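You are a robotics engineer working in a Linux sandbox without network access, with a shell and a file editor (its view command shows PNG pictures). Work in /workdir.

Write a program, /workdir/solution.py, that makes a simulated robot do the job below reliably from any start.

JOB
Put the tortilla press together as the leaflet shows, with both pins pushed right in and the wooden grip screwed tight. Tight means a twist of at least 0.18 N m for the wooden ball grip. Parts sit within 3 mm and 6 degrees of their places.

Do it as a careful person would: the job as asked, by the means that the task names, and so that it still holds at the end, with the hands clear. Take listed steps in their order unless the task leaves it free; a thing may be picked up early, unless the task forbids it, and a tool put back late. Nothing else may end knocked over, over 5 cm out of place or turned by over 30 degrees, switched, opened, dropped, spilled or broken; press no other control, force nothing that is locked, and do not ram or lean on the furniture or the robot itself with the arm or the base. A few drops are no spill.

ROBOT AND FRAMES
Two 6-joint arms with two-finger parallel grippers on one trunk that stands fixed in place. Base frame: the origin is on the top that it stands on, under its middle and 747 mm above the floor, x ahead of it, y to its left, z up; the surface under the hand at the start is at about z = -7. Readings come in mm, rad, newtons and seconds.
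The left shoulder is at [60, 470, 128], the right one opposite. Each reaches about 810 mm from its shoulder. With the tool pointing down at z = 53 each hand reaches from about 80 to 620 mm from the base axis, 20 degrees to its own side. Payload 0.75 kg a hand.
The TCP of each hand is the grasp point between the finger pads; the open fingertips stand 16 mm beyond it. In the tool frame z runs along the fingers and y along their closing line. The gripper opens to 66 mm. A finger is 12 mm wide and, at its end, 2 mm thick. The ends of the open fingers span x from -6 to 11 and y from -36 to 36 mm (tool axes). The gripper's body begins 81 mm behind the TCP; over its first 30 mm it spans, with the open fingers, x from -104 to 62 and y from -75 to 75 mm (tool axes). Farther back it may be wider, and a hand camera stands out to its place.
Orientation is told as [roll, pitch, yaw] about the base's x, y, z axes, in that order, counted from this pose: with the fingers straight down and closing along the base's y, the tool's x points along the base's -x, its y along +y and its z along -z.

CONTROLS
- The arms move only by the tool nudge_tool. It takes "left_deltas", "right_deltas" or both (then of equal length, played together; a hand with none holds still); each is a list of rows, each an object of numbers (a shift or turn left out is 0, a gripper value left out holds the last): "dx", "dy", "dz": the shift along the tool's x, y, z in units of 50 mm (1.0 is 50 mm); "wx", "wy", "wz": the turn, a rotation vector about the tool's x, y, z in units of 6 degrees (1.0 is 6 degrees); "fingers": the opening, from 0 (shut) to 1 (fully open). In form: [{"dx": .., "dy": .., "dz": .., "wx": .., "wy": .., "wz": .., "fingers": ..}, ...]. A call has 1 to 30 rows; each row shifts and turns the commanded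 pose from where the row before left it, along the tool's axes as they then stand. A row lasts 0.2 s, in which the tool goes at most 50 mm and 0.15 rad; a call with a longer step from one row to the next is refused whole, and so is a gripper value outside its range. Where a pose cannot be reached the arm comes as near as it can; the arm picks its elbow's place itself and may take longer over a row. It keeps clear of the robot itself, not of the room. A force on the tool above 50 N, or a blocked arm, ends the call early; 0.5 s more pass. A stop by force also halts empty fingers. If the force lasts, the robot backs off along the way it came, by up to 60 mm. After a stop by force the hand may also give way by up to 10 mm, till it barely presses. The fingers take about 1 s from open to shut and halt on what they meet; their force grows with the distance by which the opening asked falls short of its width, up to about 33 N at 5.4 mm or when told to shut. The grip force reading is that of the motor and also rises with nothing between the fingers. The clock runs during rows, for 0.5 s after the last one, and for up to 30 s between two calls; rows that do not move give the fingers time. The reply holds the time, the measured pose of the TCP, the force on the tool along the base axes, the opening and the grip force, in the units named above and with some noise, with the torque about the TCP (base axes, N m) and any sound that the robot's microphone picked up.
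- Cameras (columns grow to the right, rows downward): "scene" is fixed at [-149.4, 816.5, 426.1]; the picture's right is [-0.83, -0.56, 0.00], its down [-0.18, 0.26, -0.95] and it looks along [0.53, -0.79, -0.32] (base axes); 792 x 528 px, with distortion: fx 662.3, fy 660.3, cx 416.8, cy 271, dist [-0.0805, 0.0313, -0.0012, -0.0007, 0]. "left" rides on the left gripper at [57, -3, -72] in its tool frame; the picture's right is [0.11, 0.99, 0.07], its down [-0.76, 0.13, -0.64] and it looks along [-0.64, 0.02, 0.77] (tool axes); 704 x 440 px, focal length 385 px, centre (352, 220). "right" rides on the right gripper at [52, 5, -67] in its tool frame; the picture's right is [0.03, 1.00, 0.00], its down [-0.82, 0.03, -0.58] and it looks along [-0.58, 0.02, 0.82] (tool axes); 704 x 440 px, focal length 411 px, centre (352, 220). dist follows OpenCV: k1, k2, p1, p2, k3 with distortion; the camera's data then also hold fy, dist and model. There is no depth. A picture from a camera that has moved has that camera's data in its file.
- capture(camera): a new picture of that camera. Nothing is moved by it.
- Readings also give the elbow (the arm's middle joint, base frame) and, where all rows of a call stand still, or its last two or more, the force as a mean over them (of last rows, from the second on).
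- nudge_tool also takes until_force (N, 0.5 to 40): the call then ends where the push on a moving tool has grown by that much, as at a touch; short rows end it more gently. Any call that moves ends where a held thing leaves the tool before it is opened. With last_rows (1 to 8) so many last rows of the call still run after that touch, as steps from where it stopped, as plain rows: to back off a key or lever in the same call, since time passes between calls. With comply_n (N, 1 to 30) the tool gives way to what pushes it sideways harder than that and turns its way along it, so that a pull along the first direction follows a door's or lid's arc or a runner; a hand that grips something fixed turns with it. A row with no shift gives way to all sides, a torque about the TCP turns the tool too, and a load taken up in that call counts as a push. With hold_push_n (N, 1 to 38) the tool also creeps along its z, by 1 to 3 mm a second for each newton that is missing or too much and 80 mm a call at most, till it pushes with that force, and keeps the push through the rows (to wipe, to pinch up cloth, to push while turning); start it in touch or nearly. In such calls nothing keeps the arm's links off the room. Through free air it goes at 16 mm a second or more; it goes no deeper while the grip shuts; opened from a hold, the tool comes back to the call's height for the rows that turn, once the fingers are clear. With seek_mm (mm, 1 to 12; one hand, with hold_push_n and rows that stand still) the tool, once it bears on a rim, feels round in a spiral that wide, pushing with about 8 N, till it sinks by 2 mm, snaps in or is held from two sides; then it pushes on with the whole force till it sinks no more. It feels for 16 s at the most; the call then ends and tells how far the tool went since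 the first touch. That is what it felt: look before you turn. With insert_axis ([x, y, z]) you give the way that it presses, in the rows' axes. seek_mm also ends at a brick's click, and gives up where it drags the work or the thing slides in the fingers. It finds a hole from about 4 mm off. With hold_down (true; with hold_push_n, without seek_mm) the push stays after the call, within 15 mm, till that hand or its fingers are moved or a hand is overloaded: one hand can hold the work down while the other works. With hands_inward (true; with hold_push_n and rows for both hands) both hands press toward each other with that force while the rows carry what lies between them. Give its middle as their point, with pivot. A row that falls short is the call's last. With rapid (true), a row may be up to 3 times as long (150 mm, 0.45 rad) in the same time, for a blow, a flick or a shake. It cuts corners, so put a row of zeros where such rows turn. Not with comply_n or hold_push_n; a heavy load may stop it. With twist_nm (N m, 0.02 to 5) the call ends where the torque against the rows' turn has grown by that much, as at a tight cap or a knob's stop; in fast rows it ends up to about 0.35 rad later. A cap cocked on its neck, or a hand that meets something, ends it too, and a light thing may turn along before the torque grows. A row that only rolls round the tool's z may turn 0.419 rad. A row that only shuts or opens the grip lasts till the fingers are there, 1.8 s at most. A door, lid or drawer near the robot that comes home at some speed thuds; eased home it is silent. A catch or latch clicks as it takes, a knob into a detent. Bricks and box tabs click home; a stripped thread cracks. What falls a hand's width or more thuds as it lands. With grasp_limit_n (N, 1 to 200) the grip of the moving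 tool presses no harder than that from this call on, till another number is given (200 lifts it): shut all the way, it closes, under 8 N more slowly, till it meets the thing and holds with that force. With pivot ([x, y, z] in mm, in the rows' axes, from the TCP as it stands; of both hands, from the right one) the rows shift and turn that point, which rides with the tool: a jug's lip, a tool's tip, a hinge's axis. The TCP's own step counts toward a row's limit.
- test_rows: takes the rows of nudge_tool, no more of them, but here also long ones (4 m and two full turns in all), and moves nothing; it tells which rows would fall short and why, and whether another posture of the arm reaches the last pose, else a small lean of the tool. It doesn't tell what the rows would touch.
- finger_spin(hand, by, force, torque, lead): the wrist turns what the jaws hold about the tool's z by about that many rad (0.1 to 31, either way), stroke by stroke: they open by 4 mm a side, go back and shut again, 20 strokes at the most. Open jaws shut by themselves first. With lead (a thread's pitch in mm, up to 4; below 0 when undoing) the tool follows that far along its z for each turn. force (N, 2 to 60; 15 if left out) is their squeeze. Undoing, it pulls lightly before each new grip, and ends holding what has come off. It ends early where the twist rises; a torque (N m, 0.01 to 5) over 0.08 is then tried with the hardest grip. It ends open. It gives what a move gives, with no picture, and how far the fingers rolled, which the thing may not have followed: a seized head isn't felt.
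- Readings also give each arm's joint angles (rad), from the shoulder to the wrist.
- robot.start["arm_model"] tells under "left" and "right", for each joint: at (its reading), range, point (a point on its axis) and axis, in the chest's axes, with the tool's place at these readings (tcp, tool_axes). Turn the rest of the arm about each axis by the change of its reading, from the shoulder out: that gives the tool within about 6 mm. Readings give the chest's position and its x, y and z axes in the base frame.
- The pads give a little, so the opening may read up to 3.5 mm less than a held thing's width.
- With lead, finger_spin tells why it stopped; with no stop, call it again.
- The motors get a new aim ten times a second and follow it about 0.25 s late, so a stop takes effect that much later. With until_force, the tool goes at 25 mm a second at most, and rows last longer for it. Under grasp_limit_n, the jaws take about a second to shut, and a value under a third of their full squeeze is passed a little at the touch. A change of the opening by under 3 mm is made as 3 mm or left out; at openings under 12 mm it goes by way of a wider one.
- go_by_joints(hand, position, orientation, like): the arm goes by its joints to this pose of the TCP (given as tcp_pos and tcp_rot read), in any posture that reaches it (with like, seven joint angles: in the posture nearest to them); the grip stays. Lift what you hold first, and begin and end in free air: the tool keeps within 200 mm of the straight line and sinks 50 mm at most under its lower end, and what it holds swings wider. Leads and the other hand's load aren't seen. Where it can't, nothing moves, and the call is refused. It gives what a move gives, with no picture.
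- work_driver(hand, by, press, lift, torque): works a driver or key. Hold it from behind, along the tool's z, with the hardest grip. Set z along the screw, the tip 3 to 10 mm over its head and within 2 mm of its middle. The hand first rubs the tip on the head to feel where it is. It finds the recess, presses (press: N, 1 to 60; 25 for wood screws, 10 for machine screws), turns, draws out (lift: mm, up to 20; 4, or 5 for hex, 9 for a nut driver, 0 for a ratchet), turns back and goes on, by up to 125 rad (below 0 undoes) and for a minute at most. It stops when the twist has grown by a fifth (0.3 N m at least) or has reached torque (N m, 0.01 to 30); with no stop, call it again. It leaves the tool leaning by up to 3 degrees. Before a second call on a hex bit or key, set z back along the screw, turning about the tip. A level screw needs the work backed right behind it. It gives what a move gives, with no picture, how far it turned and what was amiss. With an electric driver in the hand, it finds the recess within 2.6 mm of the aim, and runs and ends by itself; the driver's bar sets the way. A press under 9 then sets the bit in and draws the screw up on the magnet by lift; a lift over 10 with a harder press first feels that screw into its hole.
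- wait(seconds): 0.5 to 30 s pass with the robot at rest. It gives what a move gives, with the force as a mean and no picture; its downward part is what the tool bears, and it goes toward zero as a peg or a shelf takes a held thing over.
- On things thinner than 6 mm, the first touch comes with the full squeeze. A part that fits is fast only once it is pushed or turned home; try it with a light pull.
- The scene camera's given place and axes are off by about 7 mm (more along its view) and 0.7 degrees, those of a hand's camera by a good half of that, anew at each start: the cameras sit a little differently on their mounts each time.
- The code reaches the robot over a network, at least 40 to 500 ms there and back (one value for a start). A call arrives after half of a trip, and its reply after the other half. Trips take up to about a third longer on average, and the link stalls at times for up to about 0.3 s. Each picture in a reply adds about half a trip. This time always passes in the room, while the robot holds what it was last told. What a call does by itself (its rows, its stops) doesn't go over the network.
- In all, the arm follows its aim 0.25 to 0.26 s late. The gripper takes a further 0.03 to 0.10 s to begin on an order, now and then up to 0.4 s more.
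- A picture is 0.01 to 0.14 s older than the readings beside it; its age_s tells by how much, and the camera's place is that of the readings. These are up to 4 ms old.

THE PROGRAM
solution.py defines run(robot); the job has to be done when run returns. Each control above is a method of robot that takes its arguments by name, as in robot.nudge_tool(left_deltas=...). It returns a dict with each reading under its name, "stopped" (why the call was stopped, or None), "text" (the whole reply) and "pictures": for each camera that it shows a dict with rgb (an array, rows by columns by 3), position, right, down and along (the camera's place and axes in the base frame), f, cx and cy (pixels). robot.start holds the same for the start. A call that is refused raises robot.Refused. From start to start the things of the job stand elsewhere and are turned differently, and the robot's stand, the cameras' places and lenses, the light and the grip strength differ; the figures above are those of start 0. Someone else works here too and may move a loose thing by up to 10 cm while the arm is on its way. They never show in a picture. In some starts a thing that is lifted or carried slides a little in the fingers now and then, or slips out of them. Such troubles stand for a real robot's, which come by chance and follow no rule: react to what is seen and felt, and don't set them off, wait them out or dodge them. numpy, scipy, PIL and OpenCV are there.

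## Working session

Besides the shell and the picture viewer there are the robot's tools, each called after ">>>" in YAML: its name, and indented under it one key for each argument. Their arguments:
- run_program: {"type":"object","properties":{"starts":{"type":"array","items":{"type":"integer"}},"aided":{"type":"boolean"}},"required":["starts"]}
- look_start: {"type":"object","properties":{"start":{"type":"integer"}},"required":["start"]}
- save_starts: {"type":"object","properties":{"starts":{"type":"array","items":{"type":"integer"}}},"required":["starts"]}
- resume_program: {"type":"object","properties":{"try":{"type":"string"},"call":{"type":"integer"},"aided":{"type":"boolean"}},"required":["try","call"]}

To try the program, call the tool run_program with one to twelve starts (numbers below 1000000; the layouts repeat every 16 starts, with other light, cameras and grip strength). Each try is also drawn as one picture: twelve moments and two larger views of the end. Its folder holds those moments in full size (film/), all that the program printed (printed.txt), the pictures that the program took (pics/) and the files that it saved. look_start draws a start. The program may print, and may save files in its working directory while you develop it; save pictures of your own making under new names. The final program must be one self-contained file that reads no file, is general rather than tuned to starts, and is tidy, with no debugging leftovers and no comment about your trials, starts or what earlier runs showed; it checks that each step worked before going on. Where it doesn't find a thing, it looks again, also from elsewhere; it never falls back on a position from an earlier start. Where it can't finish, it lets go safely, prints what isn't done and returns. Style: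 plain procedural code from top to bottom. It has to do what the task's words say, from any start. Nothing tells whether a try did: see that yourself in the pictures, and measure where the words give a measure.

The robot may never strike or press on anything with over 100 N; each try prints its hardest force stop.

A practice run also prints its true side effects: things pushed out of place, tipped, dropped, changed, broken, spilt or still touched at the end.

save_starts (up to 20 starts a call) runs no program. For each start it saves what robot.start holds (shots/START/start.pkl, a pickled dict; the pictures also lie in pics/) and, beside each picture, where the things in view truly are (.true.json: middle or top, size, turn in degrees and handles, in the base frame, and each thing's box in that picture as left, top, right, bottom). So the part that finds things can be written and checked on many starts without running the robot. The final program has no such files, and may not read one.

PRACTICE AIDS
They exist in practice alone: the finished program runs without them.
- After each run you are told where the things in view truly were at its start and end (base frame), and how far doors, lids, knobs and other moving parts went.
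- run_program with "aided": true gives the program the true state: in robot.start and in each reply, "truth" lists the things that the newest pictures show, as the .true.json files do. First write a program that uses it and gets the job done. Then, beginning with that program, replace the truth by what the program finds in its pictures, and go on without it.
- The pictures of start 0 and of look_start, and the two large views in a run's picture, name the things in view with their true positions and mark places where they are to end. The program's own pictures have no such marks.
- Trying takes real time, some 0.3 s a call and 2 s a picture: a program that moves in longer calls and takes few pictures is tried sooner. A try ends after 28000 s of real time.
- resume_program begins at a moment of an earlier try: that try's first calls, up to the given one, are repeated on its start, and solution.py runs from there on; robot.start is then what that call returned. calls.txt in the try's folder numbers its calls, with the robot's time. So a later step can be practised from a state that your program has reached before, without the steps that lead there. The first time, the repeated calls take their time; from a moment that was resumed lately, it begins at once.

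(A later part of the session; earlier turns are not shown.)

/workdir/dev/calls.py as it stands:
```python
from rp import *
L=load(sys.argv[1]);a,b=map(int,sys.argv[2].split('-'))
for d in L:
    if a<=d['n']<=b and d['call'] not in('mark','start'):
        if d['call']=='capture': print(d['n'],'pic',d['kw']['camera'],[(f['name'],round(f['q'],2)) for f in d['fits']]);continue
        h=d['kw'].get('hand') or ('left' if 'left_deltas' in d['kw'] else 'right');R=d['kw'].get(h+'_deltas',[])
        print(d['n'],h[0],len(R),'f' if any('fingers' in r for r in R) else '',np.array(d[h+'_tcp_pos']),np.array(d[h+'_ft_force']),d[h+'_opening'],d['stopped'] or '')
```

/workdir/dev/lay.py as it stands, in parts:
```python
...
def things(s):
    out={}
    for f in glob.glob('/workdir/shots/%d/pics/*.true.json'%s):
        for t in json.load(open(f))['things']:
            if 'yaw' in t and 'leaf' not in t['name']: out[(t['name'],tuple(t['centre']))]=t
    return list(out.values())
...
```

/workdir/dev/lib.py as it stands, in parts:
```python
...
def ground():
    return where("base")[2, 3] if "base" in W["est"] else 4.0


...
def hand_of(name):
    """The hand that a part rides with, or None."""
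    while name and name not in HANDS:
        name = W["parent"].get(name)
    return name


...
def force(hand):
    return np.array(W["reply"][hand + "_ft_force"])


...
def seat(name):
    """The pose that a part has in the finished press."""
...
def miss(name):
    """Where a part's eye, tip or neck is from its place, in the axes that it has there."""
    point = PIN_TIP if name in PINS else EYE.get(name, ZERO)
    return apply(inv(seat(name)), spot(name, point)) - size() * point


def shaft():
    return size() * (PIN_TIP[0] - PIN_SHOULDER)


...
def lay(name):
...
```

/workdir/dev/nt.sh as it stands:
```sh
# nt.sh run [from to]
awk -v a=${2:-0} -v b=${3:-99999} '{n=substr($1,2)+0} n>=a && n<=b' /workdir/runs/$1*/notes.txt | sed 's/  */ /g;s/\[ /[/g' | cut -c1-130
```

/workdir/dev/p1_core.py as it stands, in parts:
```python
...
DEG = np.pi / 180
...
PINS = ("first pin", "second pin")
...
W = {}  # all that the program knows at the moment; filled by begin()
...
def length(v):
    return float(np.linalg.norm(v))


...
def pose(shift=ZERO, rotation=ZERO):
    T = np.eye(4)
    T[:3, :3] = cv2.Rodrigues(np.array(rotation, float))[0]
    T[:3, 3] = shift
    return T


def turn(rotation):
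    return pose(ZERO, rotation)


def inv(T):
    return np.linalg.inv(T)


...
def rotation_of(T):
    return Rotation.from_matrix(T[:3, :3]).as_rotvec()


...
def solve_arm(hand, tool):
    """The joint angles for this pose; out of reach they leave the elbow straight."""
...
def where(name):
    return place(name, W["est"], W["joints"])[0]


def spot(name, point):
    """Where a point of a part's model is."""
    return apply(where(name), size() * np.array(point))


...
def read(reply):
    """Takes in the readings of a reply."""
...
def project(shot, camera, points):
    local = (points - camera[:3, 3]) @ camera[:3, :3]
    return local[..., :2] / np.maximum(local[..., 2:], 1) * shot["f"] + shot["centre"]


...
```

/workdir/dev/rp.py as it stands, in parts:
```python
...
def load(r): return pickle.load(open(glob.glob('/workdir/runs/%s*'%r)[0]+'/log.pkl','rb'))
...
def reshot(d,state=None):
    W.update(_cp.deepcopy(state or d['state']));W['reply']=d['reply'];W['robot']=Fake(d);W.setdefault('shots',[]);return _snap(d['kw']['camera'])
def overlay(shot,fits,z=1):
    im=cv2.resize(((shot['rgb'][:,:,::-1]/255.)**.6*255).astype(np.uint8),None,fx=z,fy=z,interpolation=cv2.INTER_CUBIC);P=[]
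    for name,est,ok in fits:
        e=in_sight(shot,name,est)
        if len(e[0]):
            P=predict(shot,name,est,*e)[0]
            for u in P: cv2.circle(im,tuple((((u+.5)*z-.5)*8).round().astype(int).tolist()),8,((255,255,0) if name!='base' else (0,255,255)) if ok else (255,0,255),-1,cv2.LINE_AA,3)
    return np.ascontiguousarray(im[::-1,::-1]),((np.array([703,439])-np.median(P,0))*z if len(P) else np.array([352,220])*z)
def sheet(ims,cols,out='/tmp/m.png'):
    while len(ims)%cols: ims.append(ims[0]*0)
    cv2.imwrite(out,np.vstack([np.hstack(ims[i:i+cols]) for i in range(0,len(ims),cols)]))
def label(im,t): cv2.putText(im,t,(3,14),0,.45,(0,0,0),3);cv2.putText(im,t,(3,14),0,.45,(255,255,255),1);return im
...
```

View /tmp/m.png

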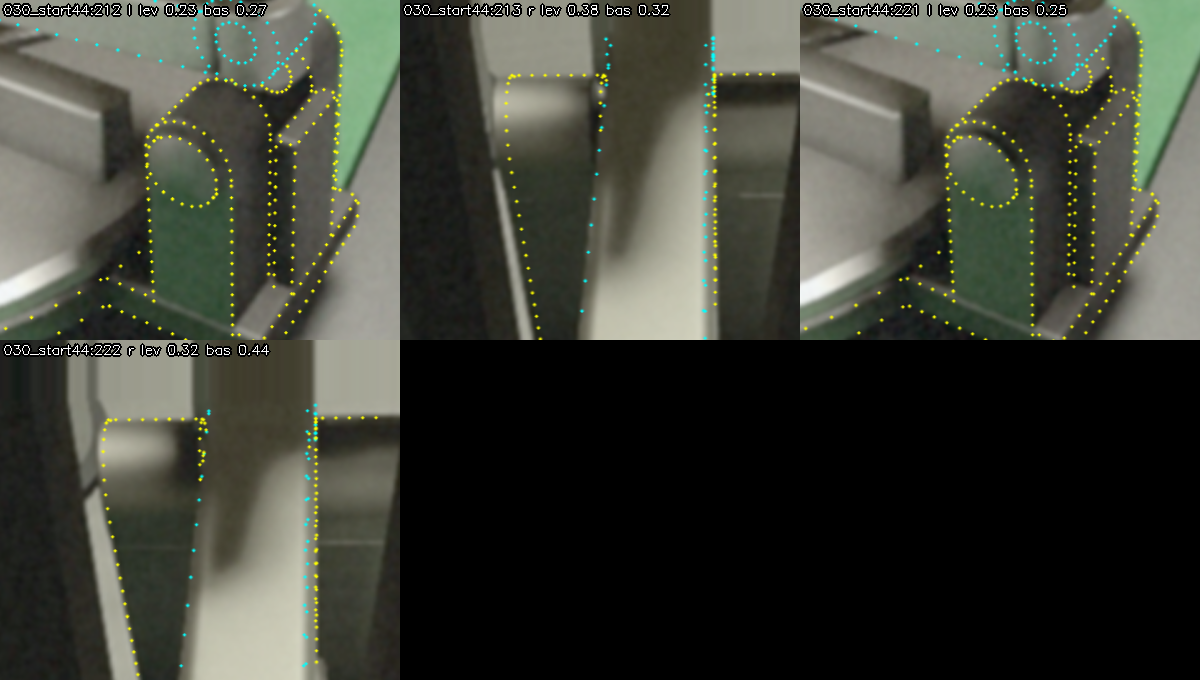

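```bash
cd /workdir/dev; cat > o_at.py <<'E'
# o_at.py zoom part x,y,z run:n,n ... : raw | overlay crops round a model point
from rp import *
z=float(sys.argv[1]);part=sys.argv[2];pt=np.array(eval(sys.argv[3]),float);ims=[]
for a in sys.argv[4:]:
    r,ns=a.split(':');L=load(r)
    for d in L:
        if d['call']=='capture' and str(d['n']) in ns.split(','):
            s=reshot(d);F=d['fits']
            if F: W['parent']=F[-1]['parent']; ok=[f for f in F if f['ok']]; W['est']=(ok or F)[-1]['est']
            u=project(s,where(s['hand']+' camera'),spot(part,pt));c=tuple(map(float,(np.array([703,439])-u)*z))
            for fits in ([],[(f['name'],W['est'],f['ok']) for f in F]):
                ims.append(label(cv2.getRectSubPix(overlay(s,fits,z)[0],(360,300),c),'%s:%d %s '%(r,d['n'],s['hand'][0])+' '.join('%s %.2f'%(f['name'][:3],f['q']) for f in F)))
sheet(ims,min(4,len(ims)))
E
python3 o_at.py 3.5 base 0,-97,62 030_start44:206,207,212,213,303,304
```

```text
(no output)
```

View /tmp/m.png

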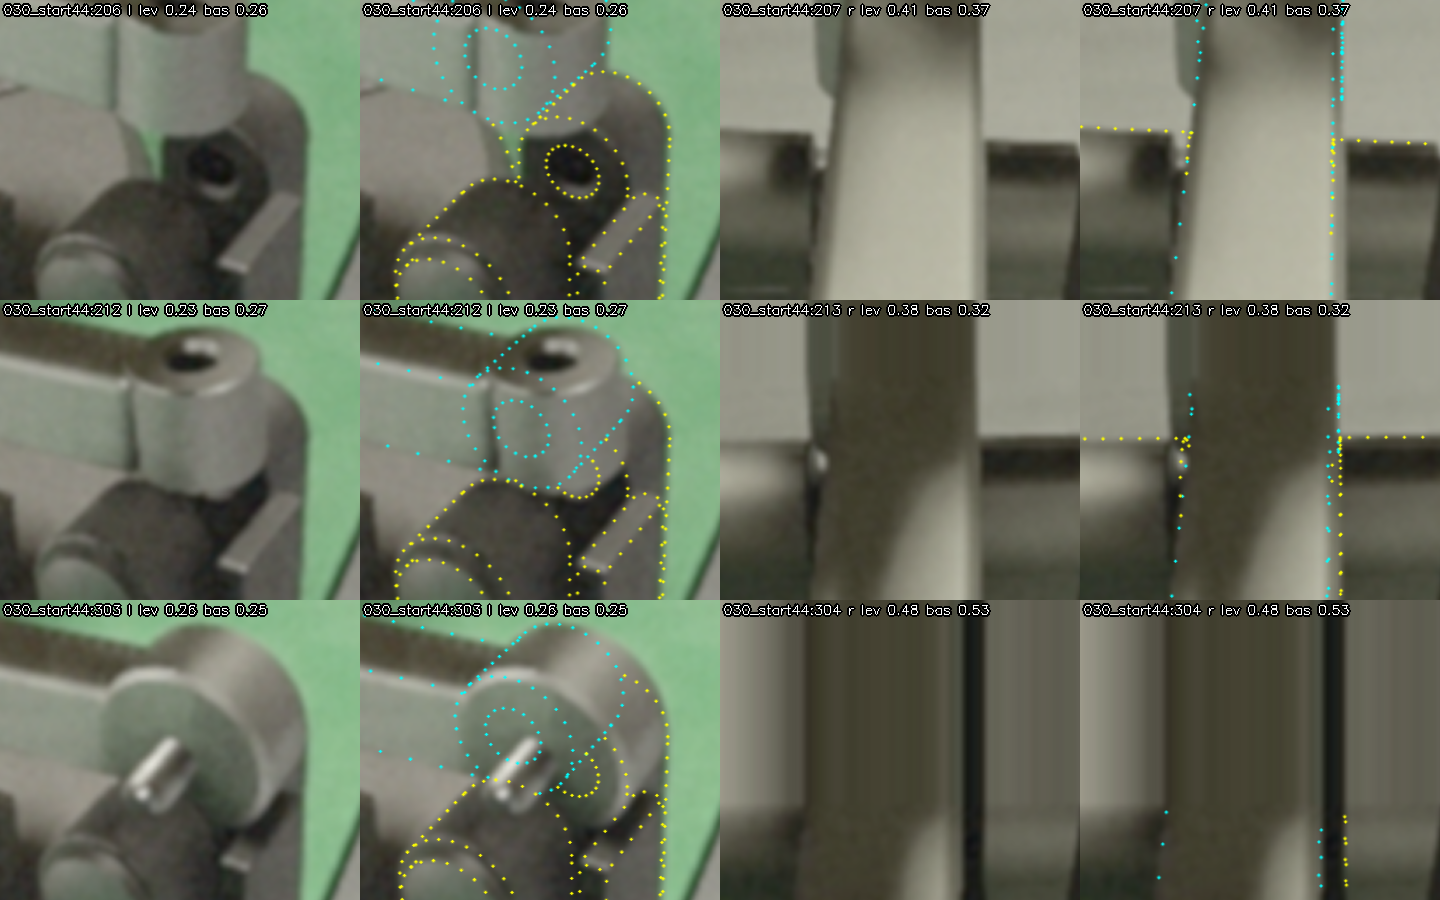

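```bash
cd /workdir/dev; python3 calls.py 030_start44 185-198; python3 - <<'E'
from rp import *
L=load('030_start44');last=None
for d in L:
    for t in d.get('truth') or []:
        if 'lever' in t['name'] and d['n']<200:
            k=(t['centre'],t['yaw'],t['tilt'])
            if last is None or length(np.array(k[0])-last[0])>2 or abs(k[2]-last[2])>5: print(d['n'],k);last=k
import lay
for s in range(16):
    print(s,[(t['centre'][2],t['tilt']) for t in lay.things(s) if 'lever' in t['name']],end=' ')
E
python3 rp.py 0.5 030_start44:59-63,185-198
```

```text
185 r 8  [ 394.8 -229.1  138.6] [3.1 2.2 1. ] 65.9 
186 pic right []
187 r 14  [ 346.5 -143.2  150.7] [-2.2 -3.4 -2.1] 65.9 
188 pic right []
189 r 3  [ 347.  -143.8  184.6] [-0.5  0.6 -2.9] 65.9 
190 r 18  [ 427.6 -128.7  182.2] [-5.9 -5.  -1.7] 65.9 
191 r 9  [ 429.7 -127.2   67.4] [0.5 0.2 1.8] 65.9 
192 pic right [('lever', 0.32)]
193 r 2 f [ 429.8 -127.3   67.2] [ 0.1 -0.9  1.3] 33.9 
194 r 6  [ 426.3 -131.2   34.5] [1.2 1.2 1.5] 33.9 
195 r 3  [ 427.5 -133.1   18.1] [-0.4 -1.4  1.8] 33.9 
196 r 2 f [ 427.6 -133.3   17.3] [-1.5 -1.   2.5] 13.4 
197 r 5  [ 425.2 -135.2   44.7] [ 0.5  0.5 -3.8] 13.4 
198 pic right [('lever', 0.36)]
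1 ([412.0, -130.0, 19.0], -8.0, 0)
75 ([410.0, -129.0, 19.0], -8.0, 0)
76 ([433.0, -133.0, 8.0], 84.0, 90)
197 ([430.0, -135.0, 35.0], 136.0, 91)
199 ([431.0, -134.0, 141.0], 137.0, 92)
0 [(22.0, 0)] 1 [(22.0, 0)] 2 [(26.0, 4)] 3 [(25.0, 3)] 4 [(28.0, 0)] 5 [(25.0, 0)] 6 [(25.0, 0)] 7 [(24.0, 3)] 8 [(22.0, 0)] 9 [(28.0, 0)] 10 [(27.0, 2)] 11 [(22.0, 0)] 12 [(19.0, 0)] 13 [(22.0, 0)] 14 [(21.0, 0)] 15 [(20.0, 2)] 
```

View /tmp/m.png

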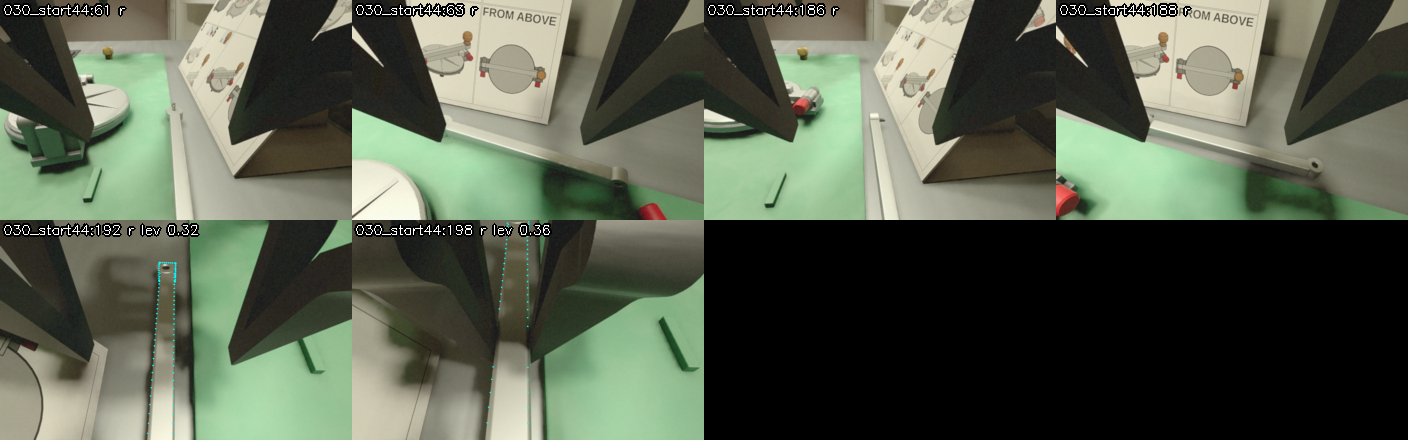

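```bash
cd /workdir/dev; sh nt.sh 030_start32 | grep -v "push\|not seen.*base 0.00\|sliding"; echo;  sh nt.sh 030_start43 | grep -v "push\|not seen.*base 0.00"
```

```text
[23] == base known t=58
[33] closed on plate 0.40 [0.3 -0. 1.1]
[35] == plate held t=84
[57] between [1.6 0.7 11.5]
[64] lies plate [0.5 -1. 1.3] 0.23
[64] == plate t=124
[69] slide [284.9 -44.8 -80.2] 149 ('left', -95, 8, array([244.9, 15.2]), -110) 12
[78] closed on base 0.80 [1.2 0.9 0.1]
[99] slid [239.1 12.8 -112. ]
[99] lies plate [0.5 -0.5 1.2] 0.16
[111] closed on first pin -1.50 [1.2 -0.3 1.2]
[113] == first pin held t=220
[126] entered [0.3 0.1 -1.8]
[143] entered [-0. 0.7 -2.3]
[154] entered [3.4 0.6 0.6]
[158] hold down [-35. 44. 30.] 17
[165] held [-33.7 44.8 33.5] [-0.7 1.6 31. ]
[196] checked first pin [-0.4 0.1 0.3]
[196] == first pin t=331
[206] closed on lever 0.60 [0.4 0.8 0.3]
[208] == lever held t=352
[225] between [-1.1 1. 10.9]
[236] lies lever [0.3 -0.5 1.4] 0.64
[236] == lever t=391
[248] closed on second pin -1.50 [-0.3 -0.9 -0.4]
[250] == second pin held t=422
[268] entered [3.9 -0.2 -0.6]
[276] hold down [-52. -14. 30.] 4
[282] held [-50.2 -12.4 33. ] [-2.5 1.9 30.2]
[308] checked second pin [-0.2 0. 0.1]
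[308] == second pin t=505
[314] slide [246. 26.6 -110.5] 22 ('left', 72, 5, array([246.4, 39.1]), -104) -1
[322] closed on base 0.60 [0.9 0.1 -0.4]
[341] slid [246.6 31.2 -108.8]
[341] slide [246.6 31.2 -108.8] 13 ('right', 72, 7, array([246.7, 40. ]), -104) -1
[343] not seen 343 base 0.17
[343] == setback t=573
[353] == base known t=593
[368] closed on grip -1.50 [-0.9 -0.2 -0. ]
[370] == grip held t=628
[377] not seen 377 lever 0.03
[381] not seen 381 base 0.15
[381] not seen 381 lever 0.06
[394] not seen 394 base 0.14
[394] not seen 394 lever 0.08
[394] on stud [1. 0.3 3.6] [-1.5 -1. ] [0. 0.6 31.1]
[394] == on stud t=658
[399] not seen 399 grip 0.05
[400] not seen 400 lever 0.05
[400] not seen 400 grip 0.06
[400] == setback t=671
[411] not seen 411 base 0.18
[415] == base known t=706
[424] slide [245.8 30.6 -109.2] 14 ('right', 72, 7, array([245.9, 39.4]), -105) -1
[436] closed on base -13.20 [1.4 -0.1 12.1]
[437] == setback t=748
[448] == base known t=770
[462] closed on grip -0.20 [1.2 0.2 -0.1]
[464] == grip held t=802
[482] closed on grip -1.40 [0.7 -0.3 -0.4]
[486] == handed over t=846
[493] not seen 493 lever 0.04
[497] not seen 497 base 0.16
[497] not seen 497 lever 0.07
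[508] not seen 508 base 0.12
[508] not seen 508 lever 0.07
[508] on stud [1.7 0.8 0.7] [-1.4 -2.2] [2.1 0.2 32.2]
[508] == on stud t=874
[513] not seen 513 grip 0.07
[514] not seen 514 lever 0.06
[514] not seen 514 grip 0.04
[514] == setback t=885
[521] == end t=900
[521] cpu 58 s

[23] == base known t=52
[35] closed on plate 0.40 [-0.8 0.2 0.9]
[37] == plate held t=79
[39] ! stopped in row 4 (left hand): the held thing left the tool; the commanded pose is now the measured one
[39] == setback t=83
[51] == base known t=106
[73] closed on plate 0.40 [-1.6 -1.4 1. ]
[75] == plate held t=152
[95] between [-1.2 -0.3 15.8]
[106] between [-0.6 -0. 9.8]
[113] lies plate [0.7 -0.6 0.5] 0.52
[113] == plate t=194
[119] slide [283.3 -23.1 65.4] 627 ('left', -98, 8, array([233.3, 86.9]), -125) 92
[129] closed on base 1.00 [0.7 0.3 -0.1]
[130] sliding 1.96 [2.7 -12.1 -0.6] [-19.8 -16.3 0.4]
[131] sliding 1.66 [4.2 -14. -0.8] [-5.7 -2.2 1.7]
[132] sliding 1.36 [5.1 -13.8 -3.4] [1.8 1.5 2.3]
[133] sliding 1.36 [7.2 -12.5 -6.8] [5. 4.1 3.1]
[134] sliding 1.66 [9. -9.6 -6.6] [7.7 2.8 4.5]
[135] sliding 1.66 [12. -4. -3.6] [10.7 6.3 4.9]
[136] sliding 1.66 [13.5 -0.5 1.8] [10.4 4.7 4.7]
[137] sliding 1.06 [9.5 9.3 7.6] [-2.1 2.7 -0.2]
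[138] sliding 1.06 [7.6 8.2 3.1] [-2.1 2.7 -0.1]
[150] slid [230.2 93.4 -123.1]
[150] lies plate [-0.8 1.1 0.4] 1.42
[159] ! stopped in row 4 (right hand): the force on the tool passed its limit at 59 N (the readings are from after the stop); the 
[165] closed on first pin 3.00 [6.2 0.6 8.5]
[166] == setback t=310
[176] == base known t=329
[188] ! stopped in row 1 (right hand): the force on the tool passed its limit at 65 N (the readings are from after the stop); the 
[188] closed on first pin 19.20 [4.6 0.2 9.7]
[189] == setback t=355
[200] == base known t=374
[213] ! stopped in row 7 (right hand): the force on the tool passed its limit at 50 N (the readings are from after the stop); the 
[215] closed on first pin 2.10 [7.2 1.8 9.5]
[216] == setback t=408
[224] == end t=422
[224] cpu 34 s
```

```bash
cd /workdir/dev; python3 calls.py 030_start43 151-166; python3 calls.py 030_start43 181-189;  python3 rp.py 0.66 030_start43:151-158,181-186,207-211; python3 - <<'E'
from rp import *
L=load('030_start43')
for d in L:
    if d['call']=='capture' and d['n'] in(157,183,184) and d['fits']:
        reshot(d);W['est']=d['fits'][0]['est'];print(where('first pin'),where('right'),ground(),W['joints']['right'],[ (t['centre'],t['yaw'],t['tilt']) for t in d['truth'] if 'pin' in t['name']])
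E
```

```text
151 r 15  [ 213.5 -313.   107.3] [3.3 0.9 0.8] 66.0 
152 pic right []
153 r 16  [ 164.6 -245.7  117. ] [ 1.3 -2.7 -0.4] 66.0 
154 pic right []
155 r 13  [ 213.8 -237.6   68.8] [0.5 0.8 1.5] 66.0 
156 pic right [('first pin', 0.41)]
157 r 2 f [ 213.4 -237.6   68.5] [-0.7  0.7  1.1] 39.0 
158 r 5  [ 215.  -239.2   38.9] [-0.4  1.1  1.7] 39.0 
159 r 4  [ 214.6 -240.2   32.7] [-1.6 -1.5  4.3] 39.3 stopped in row 4 (right hand): the force on the tool passed its limit at 59 N (the readings are from after the stop); the commanded pose is now the measured one
160 r 6  [ 214.9 -239.5   32.5] [ -8.3 -14.6  26.1] 39.3 
161 r 1  [ 215.2 -239.4   32.6] [-4.1 -8.1 19. ] 39.3 
162 r 1  [ 216.1 -238.7   32.3] [-0.8  0.4  9.7] 39.6 
163 r 6  [ 216.2 -238.4   31.9] [-11.4 -18.7  41.9] 39.6 
164 r 2  [ 216.2 -238.5   32.1] [-5.7 -7.9 32.2] 39.6 
165 r 2 f [ 208.9 -233.4   32.3] [-9.3  0.  20.9] 21.9 
166 r 2 f [ 216.6 -236.5   32.4] [-3.5 -2.8 17.8] 39.0 
181 r 16  [ 165.7 -247.   118. ] [-0.5 -2.8 -0.9] 65.7 
182 pic right []
183 r 15  [ 215.2 -233.7   67.5] [0.1 1.3 2.8] 65.7 
184 pic right [('first pin', 0.42)]
185 r 2 f [ 215.9 -234.3   66.5] [0.6 0.1 0.8] 38.7 
186 r 5  [ 214.8 -235.9   38.7] [0.2 0.7 1.7] 38.7 
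187 r 4  [ 216.3 -237.3   32.2] [-10.5 -18.6  42.6] 39.9 
188 r 2 f [ 214.  -236.5   32.3] [-0.7 -0.6  1.4] 38.1 stopped in row 1 (right hand): the force on the tool passed its limit at 65 N (the readings are from after the stop); the commanded pose is now the measured one
189 r 2 f [ 214.  -236.5   32.3] [-0.5 -1.4  1. ] 38.1 
[[   0.1   -1.    -0.   214.8]
 [   1.     0.1   -0.  -239.7]
 [   0.    -0.     1.    11.1]
 [   0.     0.     0.     1. ]] [[  -0.1   -1.     0.   213.8]
 [  -0.9    0.2    0.3 -237.1]
 [  -0.3   -0.    -0.9   67.3]
 [   0.     0.     0.     1. ]] 2.777399027763782 [ 0.9 -0.3  2.5  0.3  0.6 -0.7] [([221.0, -216.0, 12.0], -100.0, 12), ([299.0, -316.0, 12.0], 117.0, 11)]
```

View /tmp/m.png

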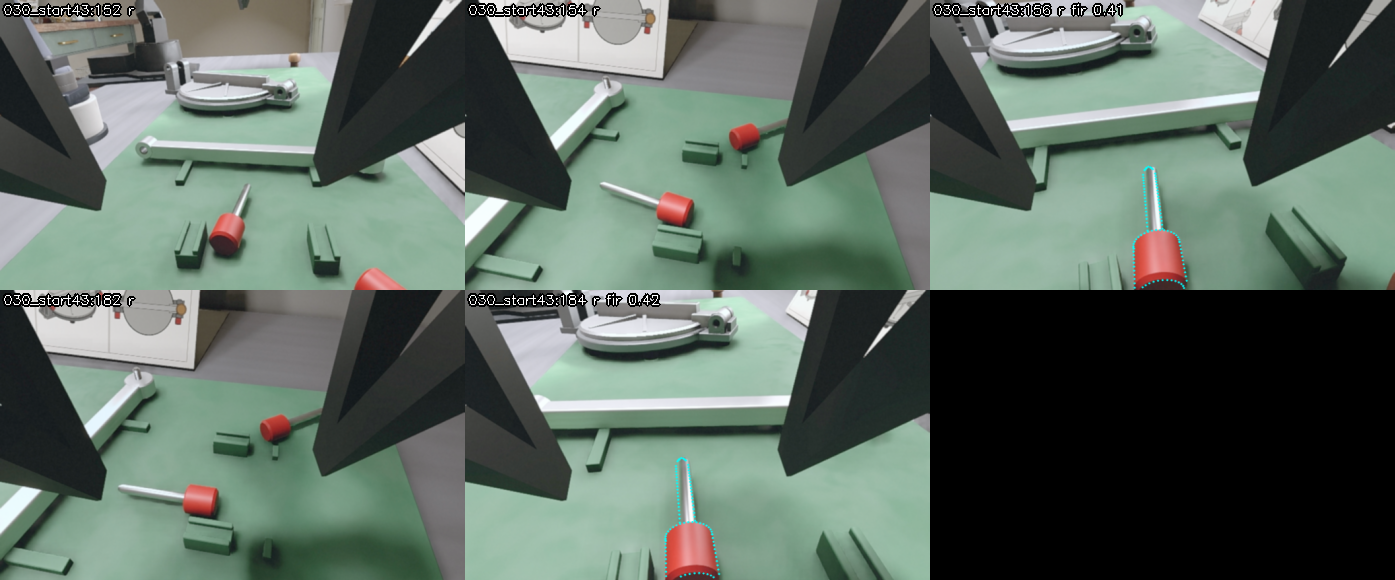

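```bash
cd /workdir/dev; cat > o_miss.py <<'E'
from rp import *
L=load(sys.argv[1]);name=sys.argv[2];a,b=map(int,sys.argv[3].split('-'));st=False
for d in L:
    if d['call']=='capture' and d['n']<=b and d['n']>=a-40:
        W.update(_cp.deepcopy(d['state']));st=True;F=[f for f in d['fits'] if f['ok']]
        if d['n']>=a: m0=miss(name)
        if F: W['est']=_cp.deepcopy(F[-1]['est'])
        if d['n']>=a: print(d['n'],'PIC',m0+shaft()*X*(name in PINS),'->',miss(name)+shaft()*X*(name in PINS),rotation_of(inv(seat(name))@where(name))/DEG)
    elif d['call']=='nudge_tool' and st and d['n']<=b:
        read(d)
        if d['n']>=a: print(d['n'],miss(name)+shaft()*X*(name in PINS),(force(hand_of(name) or 'right')@seat(name)[:3,:3]).round(),end='; ')
E
python3 o_miss.py 030_start39 "second pin" 263-338 | sed 's/  */ /g;s/\[ /[/g'; python3 o_miss.py 030_start32 "first pin" 115-154| sed 's/  */ /g;s/\[ /[/g'
```

```text
263 [-17.2 -6.3 -9.4] [-6. -2. -1.]; 264 PIC [-17.2 -6.3 -9.4] -> [-16.3 -7.6 -5.3] [-2.5 -1.3 -0.9]
265 [-10.2 -0.2 -1.1] [-5. -2. -0.]; 266 [-7.4 -0.3 0.2] [-5. -1. -0.]; 267 PIC [-7.4 -0.3 0.2] -> [-6.9 0.3 0.5] [0.3 0.4 0.2]
268 [-2.4 0.8 0.3] [-3. -1. -1.]; 269 [-3.9 -0.7 -0.1] [-4. -1. -2.]; 270 [0.3 -0. 1.1] [-6. -2. -1.]; 271 [0.7 0.7 -2.4] [-11. -2. -0.]; 272 [0.8 0.9 -3.1] [-13. -2. -1.]; 273 [2.5 1.3 -2.5] [-14. -2. -1.]; 274 PIC [2.5 1.3 -2.5] -> [1.1 0.7 -1. ] [0.8 -1. 0. ]
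275 [-1.2 -2.4 8.9] [6. 2. -2.]; 276 [-4.7 -0.5 5.2] [1. -0. 2.]; 277 [-6.6 -0.6 -1.2] [-0. -1. 2.]; 278 PIC [-6.6 -0.6 -1.2] -> [-6.5 -0.4 -0.8] [-0.2 -0.5 -0. ]
279 [-6.8 -0.2 -3.8] [-5. -2. -0.]; 280 [-3.5 -1.1 -1.6] [-5. -1. -1.]; 281 [-2.5 -1.1 -0.9] [0. -1. -3.]; 282 [-2.5 -0.9 -0.5] [1. 0. -2.]; 283 [-0.9 -0.1 1.9] [2. 0. -3.]; 284 [-1.9 0.6 2.8] [3. 0. -1.]; 285 [-3.6 -0.2 2. ] [1. 2. 1.]; 286 [-3.8 -0.3 1.7] [-3. -1. 0.]; 287 [-4.3 -0.2 0. ] [-4. -1. 0.]; 288 [-1.4 0.6 -0.8] [-3. -1. -0.]; 289 [0.8 0.6 -0.4] [-5. -2. 1.]; 290 [0.8 1.1 -3.3] [-13. -2. 0.]; 291 [1.4 1.5 -4.8] [-14. -2. -0.]; 292 PIC [1.4 1.5 -4.8] -> [1.8 1. -3.2] [-0.1 -1.8 -0.5]
293 [-3.6 -2.1 6.1] [4. 2. -1.]; 294 [-4.3 -1.3 5. ] [0. -0. 2.]; 295 [-5.7 -1.9 -0.5] [0. -1. 2.]; 296 PIC [-5.7 -1.9 -0.5] -> [-5.9 -1.8 0.1] [0.3 -0.6 -0.3]
297 [-6.1 -1.3 -3.5] [-6. -2. 0.]; 298 [-4.5 -0.2 -2.2] [-3. -1. -0.]; 299 [-3.9 0.7 -1.1] [0. 0. -2.]; 300 [-3.9 0.7 -1. ] [1. 0. -2.]; 301 [-3.7 1.1 0.1] [3. 1. -3.]; 302 [-3.4 0.1 1.6] [2. 0. -2.]; 303 [-3.4 -0.3 1.6] [-3. -1. -0.]; 304 [-2.7 -0.7 2.3] [-5. -1. 0.]; 305 [-2.9 -0.9 -0.2] [-5. -2. 0.]; 306 [-2. -0.2 -0.5] [-6. -2. -0.]; 307 [0. 1.1 0.1] [-6. -1. 0.]; 308 [1.3 2.1 -1.3] [-10. -2. -0.]; 309 [1.6 2.2 -3.1] [-14. -4. -0.]; 310 [2.6 2.3 -3.2] [-14. -2. 0.]; 311 PIC [2.6 2.3 -3.2] -> [2. 2.2 -1.6] [0.5 -2.7 0.1]
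312 [-2.4 -5.6 3.9] [-1. -0. -3.]; 313 [-3.4 -3.8 3.6] [-0. -2. 1.]; 314 [-3.9 -1.8 3.4] [-2. -1. 1.]; 315 [-4.7 -0. 1.7] [0. 0. 2.]; 316 [-5.1 -0.1 0.6] [-2. 0. 0.]; 317 PIC [-5.1 -0.1 0.6] -> [-4.9 -0.1 1.6] [0.4 -1.1 -0.7]
318 [-5. 0.1 -3.2] [-7. -2. 0.]; 319 [-3.8 0.7 -1.5] [-1. 1. -2.]; 320 [-3.8 0.8 -1.5] [2. 1. -3.]; 321 [-3.5 0.4 -0.8] [4. 2. -2.]; 322 [-3.4 0.3 1.4] [5. 2. -2.]; 323 [-2.2 0.3 1.5] [1. 0. 0.]; 324 [-1.4 0.4 1.9] [2. 1. 1.]; 325 [-2.9 -0. 0.3] [3. 1. 2.]; 326 [-2.2 -1.1 -0.8] [-5. -3. -1.]; 327 [1.6 0.4 -1. ] [-6. -2. 0.]; 328 [1.6 0.4 -1.3] [-8. -2. 0.]; 329 [1.9 0.8 -2. ] [-10. -2. -1.]; 330 PIC [1.9 0.8 -2. ] -> [0.6 0.1 8.2] [0.4 -11.1 -1.4]
331 [-5.2 -1.3 2.5] [-6. -2. -1.]; 332 [-5. -0.6 1. ] [-4. -1. -0.]; 333 PIC [-5. -0.6 1. ] -> [-5.7 -0.6 1.5] [0.3 -0.5 0.1]
334 [-3.7 0.1 0.3] [-7. -2. -1.]; 335 [-0.3 1. 0.1] [-7. -1. -1.]; 336 [1.7 0.7 -1. ] [-6. -2. 0.]; 337 [3.8 0.5 -0.7] [-6. -2. 2.]; 338 PIC [3.8 0.5 -0.7] -> [3.5 0.6 -1.8] [0.6 0.4 0.2]
115 [-17.6 3.6 16.3] [-4. 0. -1.]; 116 [-10.2 -3.5 5.5] [1. -0. 1.]; 117 PIC [-10.3 -3.5 5.5] -> [-12.2 -3.9 7.4] [-0.7 -2.4 -0.8]
118 [-12.3 0.8 -1.8] [-5. 1. -1.]; 119 [-7.2 1. -0.7] [-4. 0. -1.]; 120 PIC [-7.2 1. -0.7] -> [-6.6 1.1 -0.7] [0.2 0.4 0.2]
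121 [-3. -0.2 0.6] [-2. 1. 1.]; 122 [-1.4 0.8 -1.3] [-5. 1. -1.]; 123 [-0.1 -0.2 -2. ] [-7. 0. -0.]; 124 [0.7 -0.8 -2.9] [-8. 0. 1.]; 125 [3.9 -0.6 -1.4] [-9. 1. 1.]; 126 PIC [3.9 -0.6 -1.4] -> [0.3 0.1 -1.8] [0.1 0.6 -1. ]
127 [-2.3 0.7 7. ] [5. 0. -1.]; 128 [-4.4 0.8 4.8] [-0. 1. 2.]; 129 [-6.1 1.6 -0.3] [1. 1. 1.]; 130 PIC [-6.1 1.6 -0.3] -> [-6.8 1.4 -0.8] [0.3 -0.3 -0.5]
131 [-7. 0.6 -4.1] [-4. 2. 0.]; 132 [-4.5 -0.6 -1.4] [-1. 0. -2.]; 133 [-3.7 -0.6 -0.9] [-1. -1. -2.]; 134 [-3.8 -0.4 -0.8] [1. -1. -2.]; 135 [-3.1 -0.2 1.3] [3. -1. -3.]; 136 [-0.5 -0.9 2.9] [2. -2. 1.]; 137 [-2.5 -0.5 1. ] [1. -1. 1.]; 138 [-3.6 0.3 -0.1] [-1. 0. 1.]; 139 [-2.9 1.8 -3. ] [-5. 0. 0.]; 140 [0.2 1. -1.2] [-4. 1. -0.]; 141 [0.3 0.7 -2.6] [-8. 1. 1.]; 142 [2.4 0.1 -1.8] [-9. 1. -0.]; 143 PIC [2.4 0.1 -1.8] -> [-0. 0.7 -2.3] [0.2 0.2 -0.7]
144 [-2.7 -2.4 7.4] [5. -1. -2.]; 145 [-4.5 -1. 5.1] [1. -0. 1.]; 146 [-6.9 -0.6 -0.1] [0. 1. 1.]; 147 PIC [-6.9 -0.6 -0.1] -> [-7.5 -0.5 -1.1] [-0.6 -0.1 0.6]
148 [-7.3 -0. -4.7] [-5. 0. 1.]; 149 [-3.9 -0.6 -1. ] [-0. 0. -1.]; 150 [-2. 0.1 0. ] [2. -0. -3.]; 151 [0.4 0.7 1.8] [-4. 1. 0.]; 152 [2.8 0.3 1.3] [-8. 2. 3.]; 153 [4.5 -0.6 -1.3] [-9. 2. 1.]; 154 PIC [4.5 -0.6 -1.3] -> [3.4 0.6 0.6] [-1. -2.2 1.2]
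```

```bash
cd /workdir/dev; cat > o_fric.py <<'E'
from rp import *
def series(r,h):
    L=load(r)
    def meas(d): return pose(d[h+"_tcp_pos"],Rotation.from_euler("xyz", d[h+"_tcp_rot"]).as_rotvec())@turn(np.pi*Y)
    aim=meas(L[0]['start']);q0=a0=solve_arm(h,aim);S=[]
    for d in L:
        if d['call']!='nudge_tool': continue
        R=d['kw'].get(h+'_deltas',[])
        for r in R: aim=aim@pose(50*np.array([r.get(k,0) for k in('dx','dy','dz')]),6*DEG*np.array([r.get(k,0) for k in('wx','wy','wz')]))
        if d['stopped']: aim=meas(d)
        q,a=solve_arm(h,meas(d)),solve_arm(h,aim)
        if R: S.append((d['n'],len(R),q,(a-q)*1000,(q-q0)*1000,(a-a0)*1000,np.array(d[h+'_joint angles'])))
        q0,a0=q,a
    return S
if __name__=='__main__':
  a,b=map(int,sys.argv[3].split('-'))
  for n,k,q,e,dq,da,j in series(sys.argv[1],sys.argv[2]):
    if a<=n<=b: print(n,k,' | '.join('%5.1f %5.1f %5.1f'%(da[i],dq[i],e[i]) for i in (0,1,2,4)))
  print(q)
E
python3 o_fric.py 030_start39 right 265-310;python3 o_fric.py 030_start32 right 118-142
```

```text
265 4 -25.2 -16.3  -6.8 |  20.9  20.5  -0.9 | -60.5 -59.3 -22.2 |  49.1  46.5   5.4
266 2  -2.3  -3.3  -5.9 |   6.1   5.9  -0.8 | -11.3 -14.1 -19.3 |   0.1   7.4  -1.9
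268 2  -2.5  -2.0  -6.4 |   8.2   7.4  -0.0 | -11.5  -8.0 -22.9 |   0.1 -11.5   9.8
269 1  -1.7  -1.6  -6.6 | -16.6   0.1 -16.8 |   6.9  -1.8 -14.2 |  -0.2  11.5  -2.0
270 2  -1.1  -2.1  -5.6 |  18.1   8.0  -6.7 | -17.1 -15.5 -15.8 |   0.3   1.3  -3.0
271 2  -2.5   0.2  -8.4 |  12.0  10.5  -5.2 | -12.7  -6.9 -21.6 |   0.1   3.6  -6.5
272 2  -3.1  -0.1 -11.3 |   3.6   2.3  -3.8 |  -9.7  -2.0 -29.3 |   0.1   1.6  -8.0
273 2  -3.3  -1.3 -13.4 |   1.6   3.8  -6.0 |  -9.3  -8.3 -30.3 |   0.0   3.2 -11.2
275 3  18.7   0.2   5.1 | -45.5 -26.0 -25.5 |  34.6   9.5  -5.1 |  27.2   8.9   7.0
276 4   6.4   8.5   3.1 |  23.7   2.3  -4.1 |   8.3   6.8  -3.6 |   0.2   2.8   4.4
277 2   0.2  -0.0   3.3 |   9.6  10.4  -4.9 |   1.8   1.9  -3.7 |   0.1   2.1   2.4
279 2  -6.5   0.2  -3.4 |   7.2   7.4  -5.2 | -15.9  -3.2 -16.4 |   0.0   3.4  -1.0
280 2  -3.3  -4.1  -2.5 |   0.1   1.8  -6.9 |  -9.0  -8.8 -16.6 |  -0.0  -1.5   0.5
281 1   5.9  -0.1   3.4 | -16.4   0.3 -23.5 |   0.1  -2.4 -14.1 |  -0.1  -0.6   0.9
282 1   2.3   0.5   5.2 |  -5.0  -0.3 -28.2 |  -2.0  -1.0 -15.1 |  -0.0   1.3  -0.4
283 1   1.3   0.3   6.1 |  -0.0  -2.8 -25.4 |  -1.4  -1.2 -15.4 |   0.0  -6.3   6.0
284 2   1.1   2.5   4.8 |  -3.6  -4.3 -24.7 |  10.7   4.2  -8.9 |  -0.0  -0.8   6.8
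285 2   0.4  -0.2   5.3 |  16.1  -0.6  -8.0 |   3.6   1.9  -7.2 |   0.2   6.4   0.6
286 1   0.1   0.4   5.0 |   7.0   1.1  -2.0 |  -6.7  -1.6 -12.3 |   0.1   3.2  -2.5
287 1   0.0  -0.4   5.4 |   3.1   2.2  -1.2 |  -3.3   1.7 -17.4 |   0.0  -1.6  -0.9
288 2  -7.5   0.1  -2.1 |   7.6   8.8  -2.4 | -11.2 -10.5 -18.0 |   0.0  -1.0   0.1
289 2  -3.9  -2.2  -3.8 |   6.3   2.8   1.1 | -10.4  -4.4 -24.0 |   0.0  -4.6   4.8
290 2  -2.9   0.2  -6.9 |   6.5   8.9  -1.3 | -10.7  -7.0 -27.7 |   0.1   6.6  -1.7
291 2  -3.7   0.1 -10.6 |   1.9   8.5  -7.8 |  -9.0 -10.9 -25.8 |   0.0  11.0 -12.7
293 4  -1.7  -8.4  -4.0 | -44.9 -28.7 -24.0 |  26.9  10.8  -9.7 |  43.4  22.0   8.7
294 3   8.2   0.1   4.2 |  23.2   1.8  -2.6 |   2.7  -0.6  -6.5 |   0.3   2.6   6.5
295 2   3.0   0.1   7.1 |   9.2   9.9  -3.3 |   1.9  -0.1  -4.5 |   0.1   4.5   2.0
297 2   1.1   2.6   5.6 |   8.1   8.5  -3.7 | -15.7  -2.5 -17.7 |   0.1   1.4   0.7
298 2  -0.1   0.7   4.8 |   0.0  -0.5  -3.1 |  -8.4  -2.0 -24.1 |   0.0  -5.5   6.2
299 1  -6.0   0.6  -1.7 | -16.3  -0.2 -19.3 |  -3.1  -3.1 -24.2 |  -0.3   0.2   5.7
300 1  -2.3   0.0  -4.0 |  -8.0  -0.1 -27.1 |   7.2  -0.2 -16.8 |  -0.1   0.3   5.3
301 1  -1.1  -0.2  -4.9 |  -3.1  -2.2 -28.0 |   2.8   0.2 -14.2 |  -0.1  -0.6   5.8
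302 1  -1.5  -1.9  -4.5 |  -0.9  -3.0 -25.9 |   1.1   0.0 -13.1 |  -0.0   1.2   4.6
303 1   0.3  -0.2  -4.0 |  17.7   0.0  -8.2 |  -6.9  -0.1 -19.9 |   0.3   0.5   4.4
304 1   0.1  -0.2  -3.6 |   7.1   1.1  -2.2 |  -2.8  -4.3 -18.4 |   0.1   3.6   0.9
305 1   6.5  -0.6   3.5 |   5.0   4.6  -1.8 |  -4.0   0.2 -22.6 |   0.1  -0.7   1.7
306 1   2.5   0.8   5.3 |   0.7   3.7  -4.8 |  -0.8  -5.0 -18.4 |   0.0   1.3   0.5
307 2  -7.8   0.2  -2.7 |   8.5   1.8   1.9 | -13.1  -3.1 -28.4 |   0.1  -7.1   7.6
308 2  -4.6  -0.2  -7.1 |   7.0  10.2  -1.3 | -10.5 -13.9 -25.0 |   0.1  10.1  -2.3
309 2  -5.0   0.4 -12.5 |   5.1   7.6  -3.7 |  -9.7  -7.9 -26.8 |   0.1   8.4 -10.6
310 3  -5.1  -1.9 -15.8 |   2.4   2.4  -3.7 |  -8.2  -3.4 -31.6 |   0.0  -0.5 -10.1
[ 0.2 -0.3  2.1  0.1  1.4  0.3]
118 3  15.9   6.1   5.6 |  35.6  32.9   2.8 | -53.8 -35.3 -10.9 |  61.2  53.9  -2.4
119 3   2.2   3.1   4.7 |   8.2  11.4  -0.4 | -15.5 -22.2  -4.3 |   0.1  10.6 -13.0
121 2  -6.2  -0.4  -1.1 |   6.6   3.4   2.8 |  -9.6  -5.1  -8.8 |   0.0 -10.8  -2.1
122 2   5.3   0.1   4.1 |   8.7   9.3   2.2 | -11.0  -8.2 -11.6 |   0.1   3.6  -5.6
123 2  -0.0  -0.3   4.3 |   5.3   6.2   1.4 | -10.3  -8.9 -13.0 |   0.1   5.7 -11.2
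124 2   2.0   1.5   4.7 |   4.0   5.5  -0.1 |  -9.6  -7.2 -15.4 |   0.1   5.5 -16.7
125 2   2.9   0.5   7.1 |   2.4   4.3  -2.1 |  -8.7 -10.7 -13.3 |   0.1   2.2 -18.8
127 3 -21.1  -7.7  -6.2 | -54.5 -34.9 -21.6 |  55.9  36.6   6.0 | -24.5 -36.0  -7.4
128 3  -1.3  -2.1  -5.4 |  22.9  -0.2   1.5 |   6.2   8.3   4.0 |   0.0  -4.3  -3.1
129 2   0.1   0.9  -6.2 |   8.7   9.2   1.0 |   2.4   0.3   6.1 |   0.0   3.7  -6.8
131 2  -0.8  -3.4  -3.5 |   7.5   9.1  -0.5 | -16.2  -3.8  -6.4 |   0.0   2.6  -9.3
132 3   5.2   0.0   1.7 | -15.6  -0.0 -16.2 |  -8.3  -8.6  -6.1 |  -0.1   2.5 -11.9
133 1   3.1   1.3   3.4 |  -0.0   0.2 -16.4 |  -3.0  -1.8  -7.3 |  -0.0  -1.0 -10.9
134 1   1.3   0.4   4.3 |  -7.4  -0.5 -23.3 |   6.8   0.4  -0.8 |  -0.1   0.1 -11.1
135 1   0.6   0.6   4.3 |  -2.9  -3.7 -22.6 |   2.8  -0.8   2.7 |  -0.0   0.4 -11.5
136 1   0.1   1.2   3.1 |  17.4  -0.7  -4.5 |  -6.9   1.3  -5.5 |   0.2 -15.6   4.2
137 2   0.1  -0.2   3.4 |   4.5   1.1  -1.0 |  10.3   1.7   3.2 |   0.0   6.5  -2.2
138 1   1.4   1.4   3.4 |   3.6   0.3   2.3 |  -0.0   1.7   1.5 |   0.0   3.0  -5.2
139 2   1.6   2.7   2.3 |   7.6   9.2   0.7 | -15.7  -5.7  -8.5 |   0.0   3.9  -9.0
140 2  -6.3  -0.2  -3.8 |   2.6   2.6   0.8 |  -9.8  -7.8 -10.5 |   0.0  -3.2  -5.9
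141 2  -0.0   0.4  -4.2 |   5.9   5.8   0.8 | -10.4  -7.8 -13.1 |   0.1  10.6 -16.4
142 2   5.4  -3.2   4.3 |   2.8   3.2   0.5 |  -9.6  -5.4 -17.4 |   0.1  -1.8 -14.4
[ 0.3 -0.4  2.1  0.   1.3  0.3]
```

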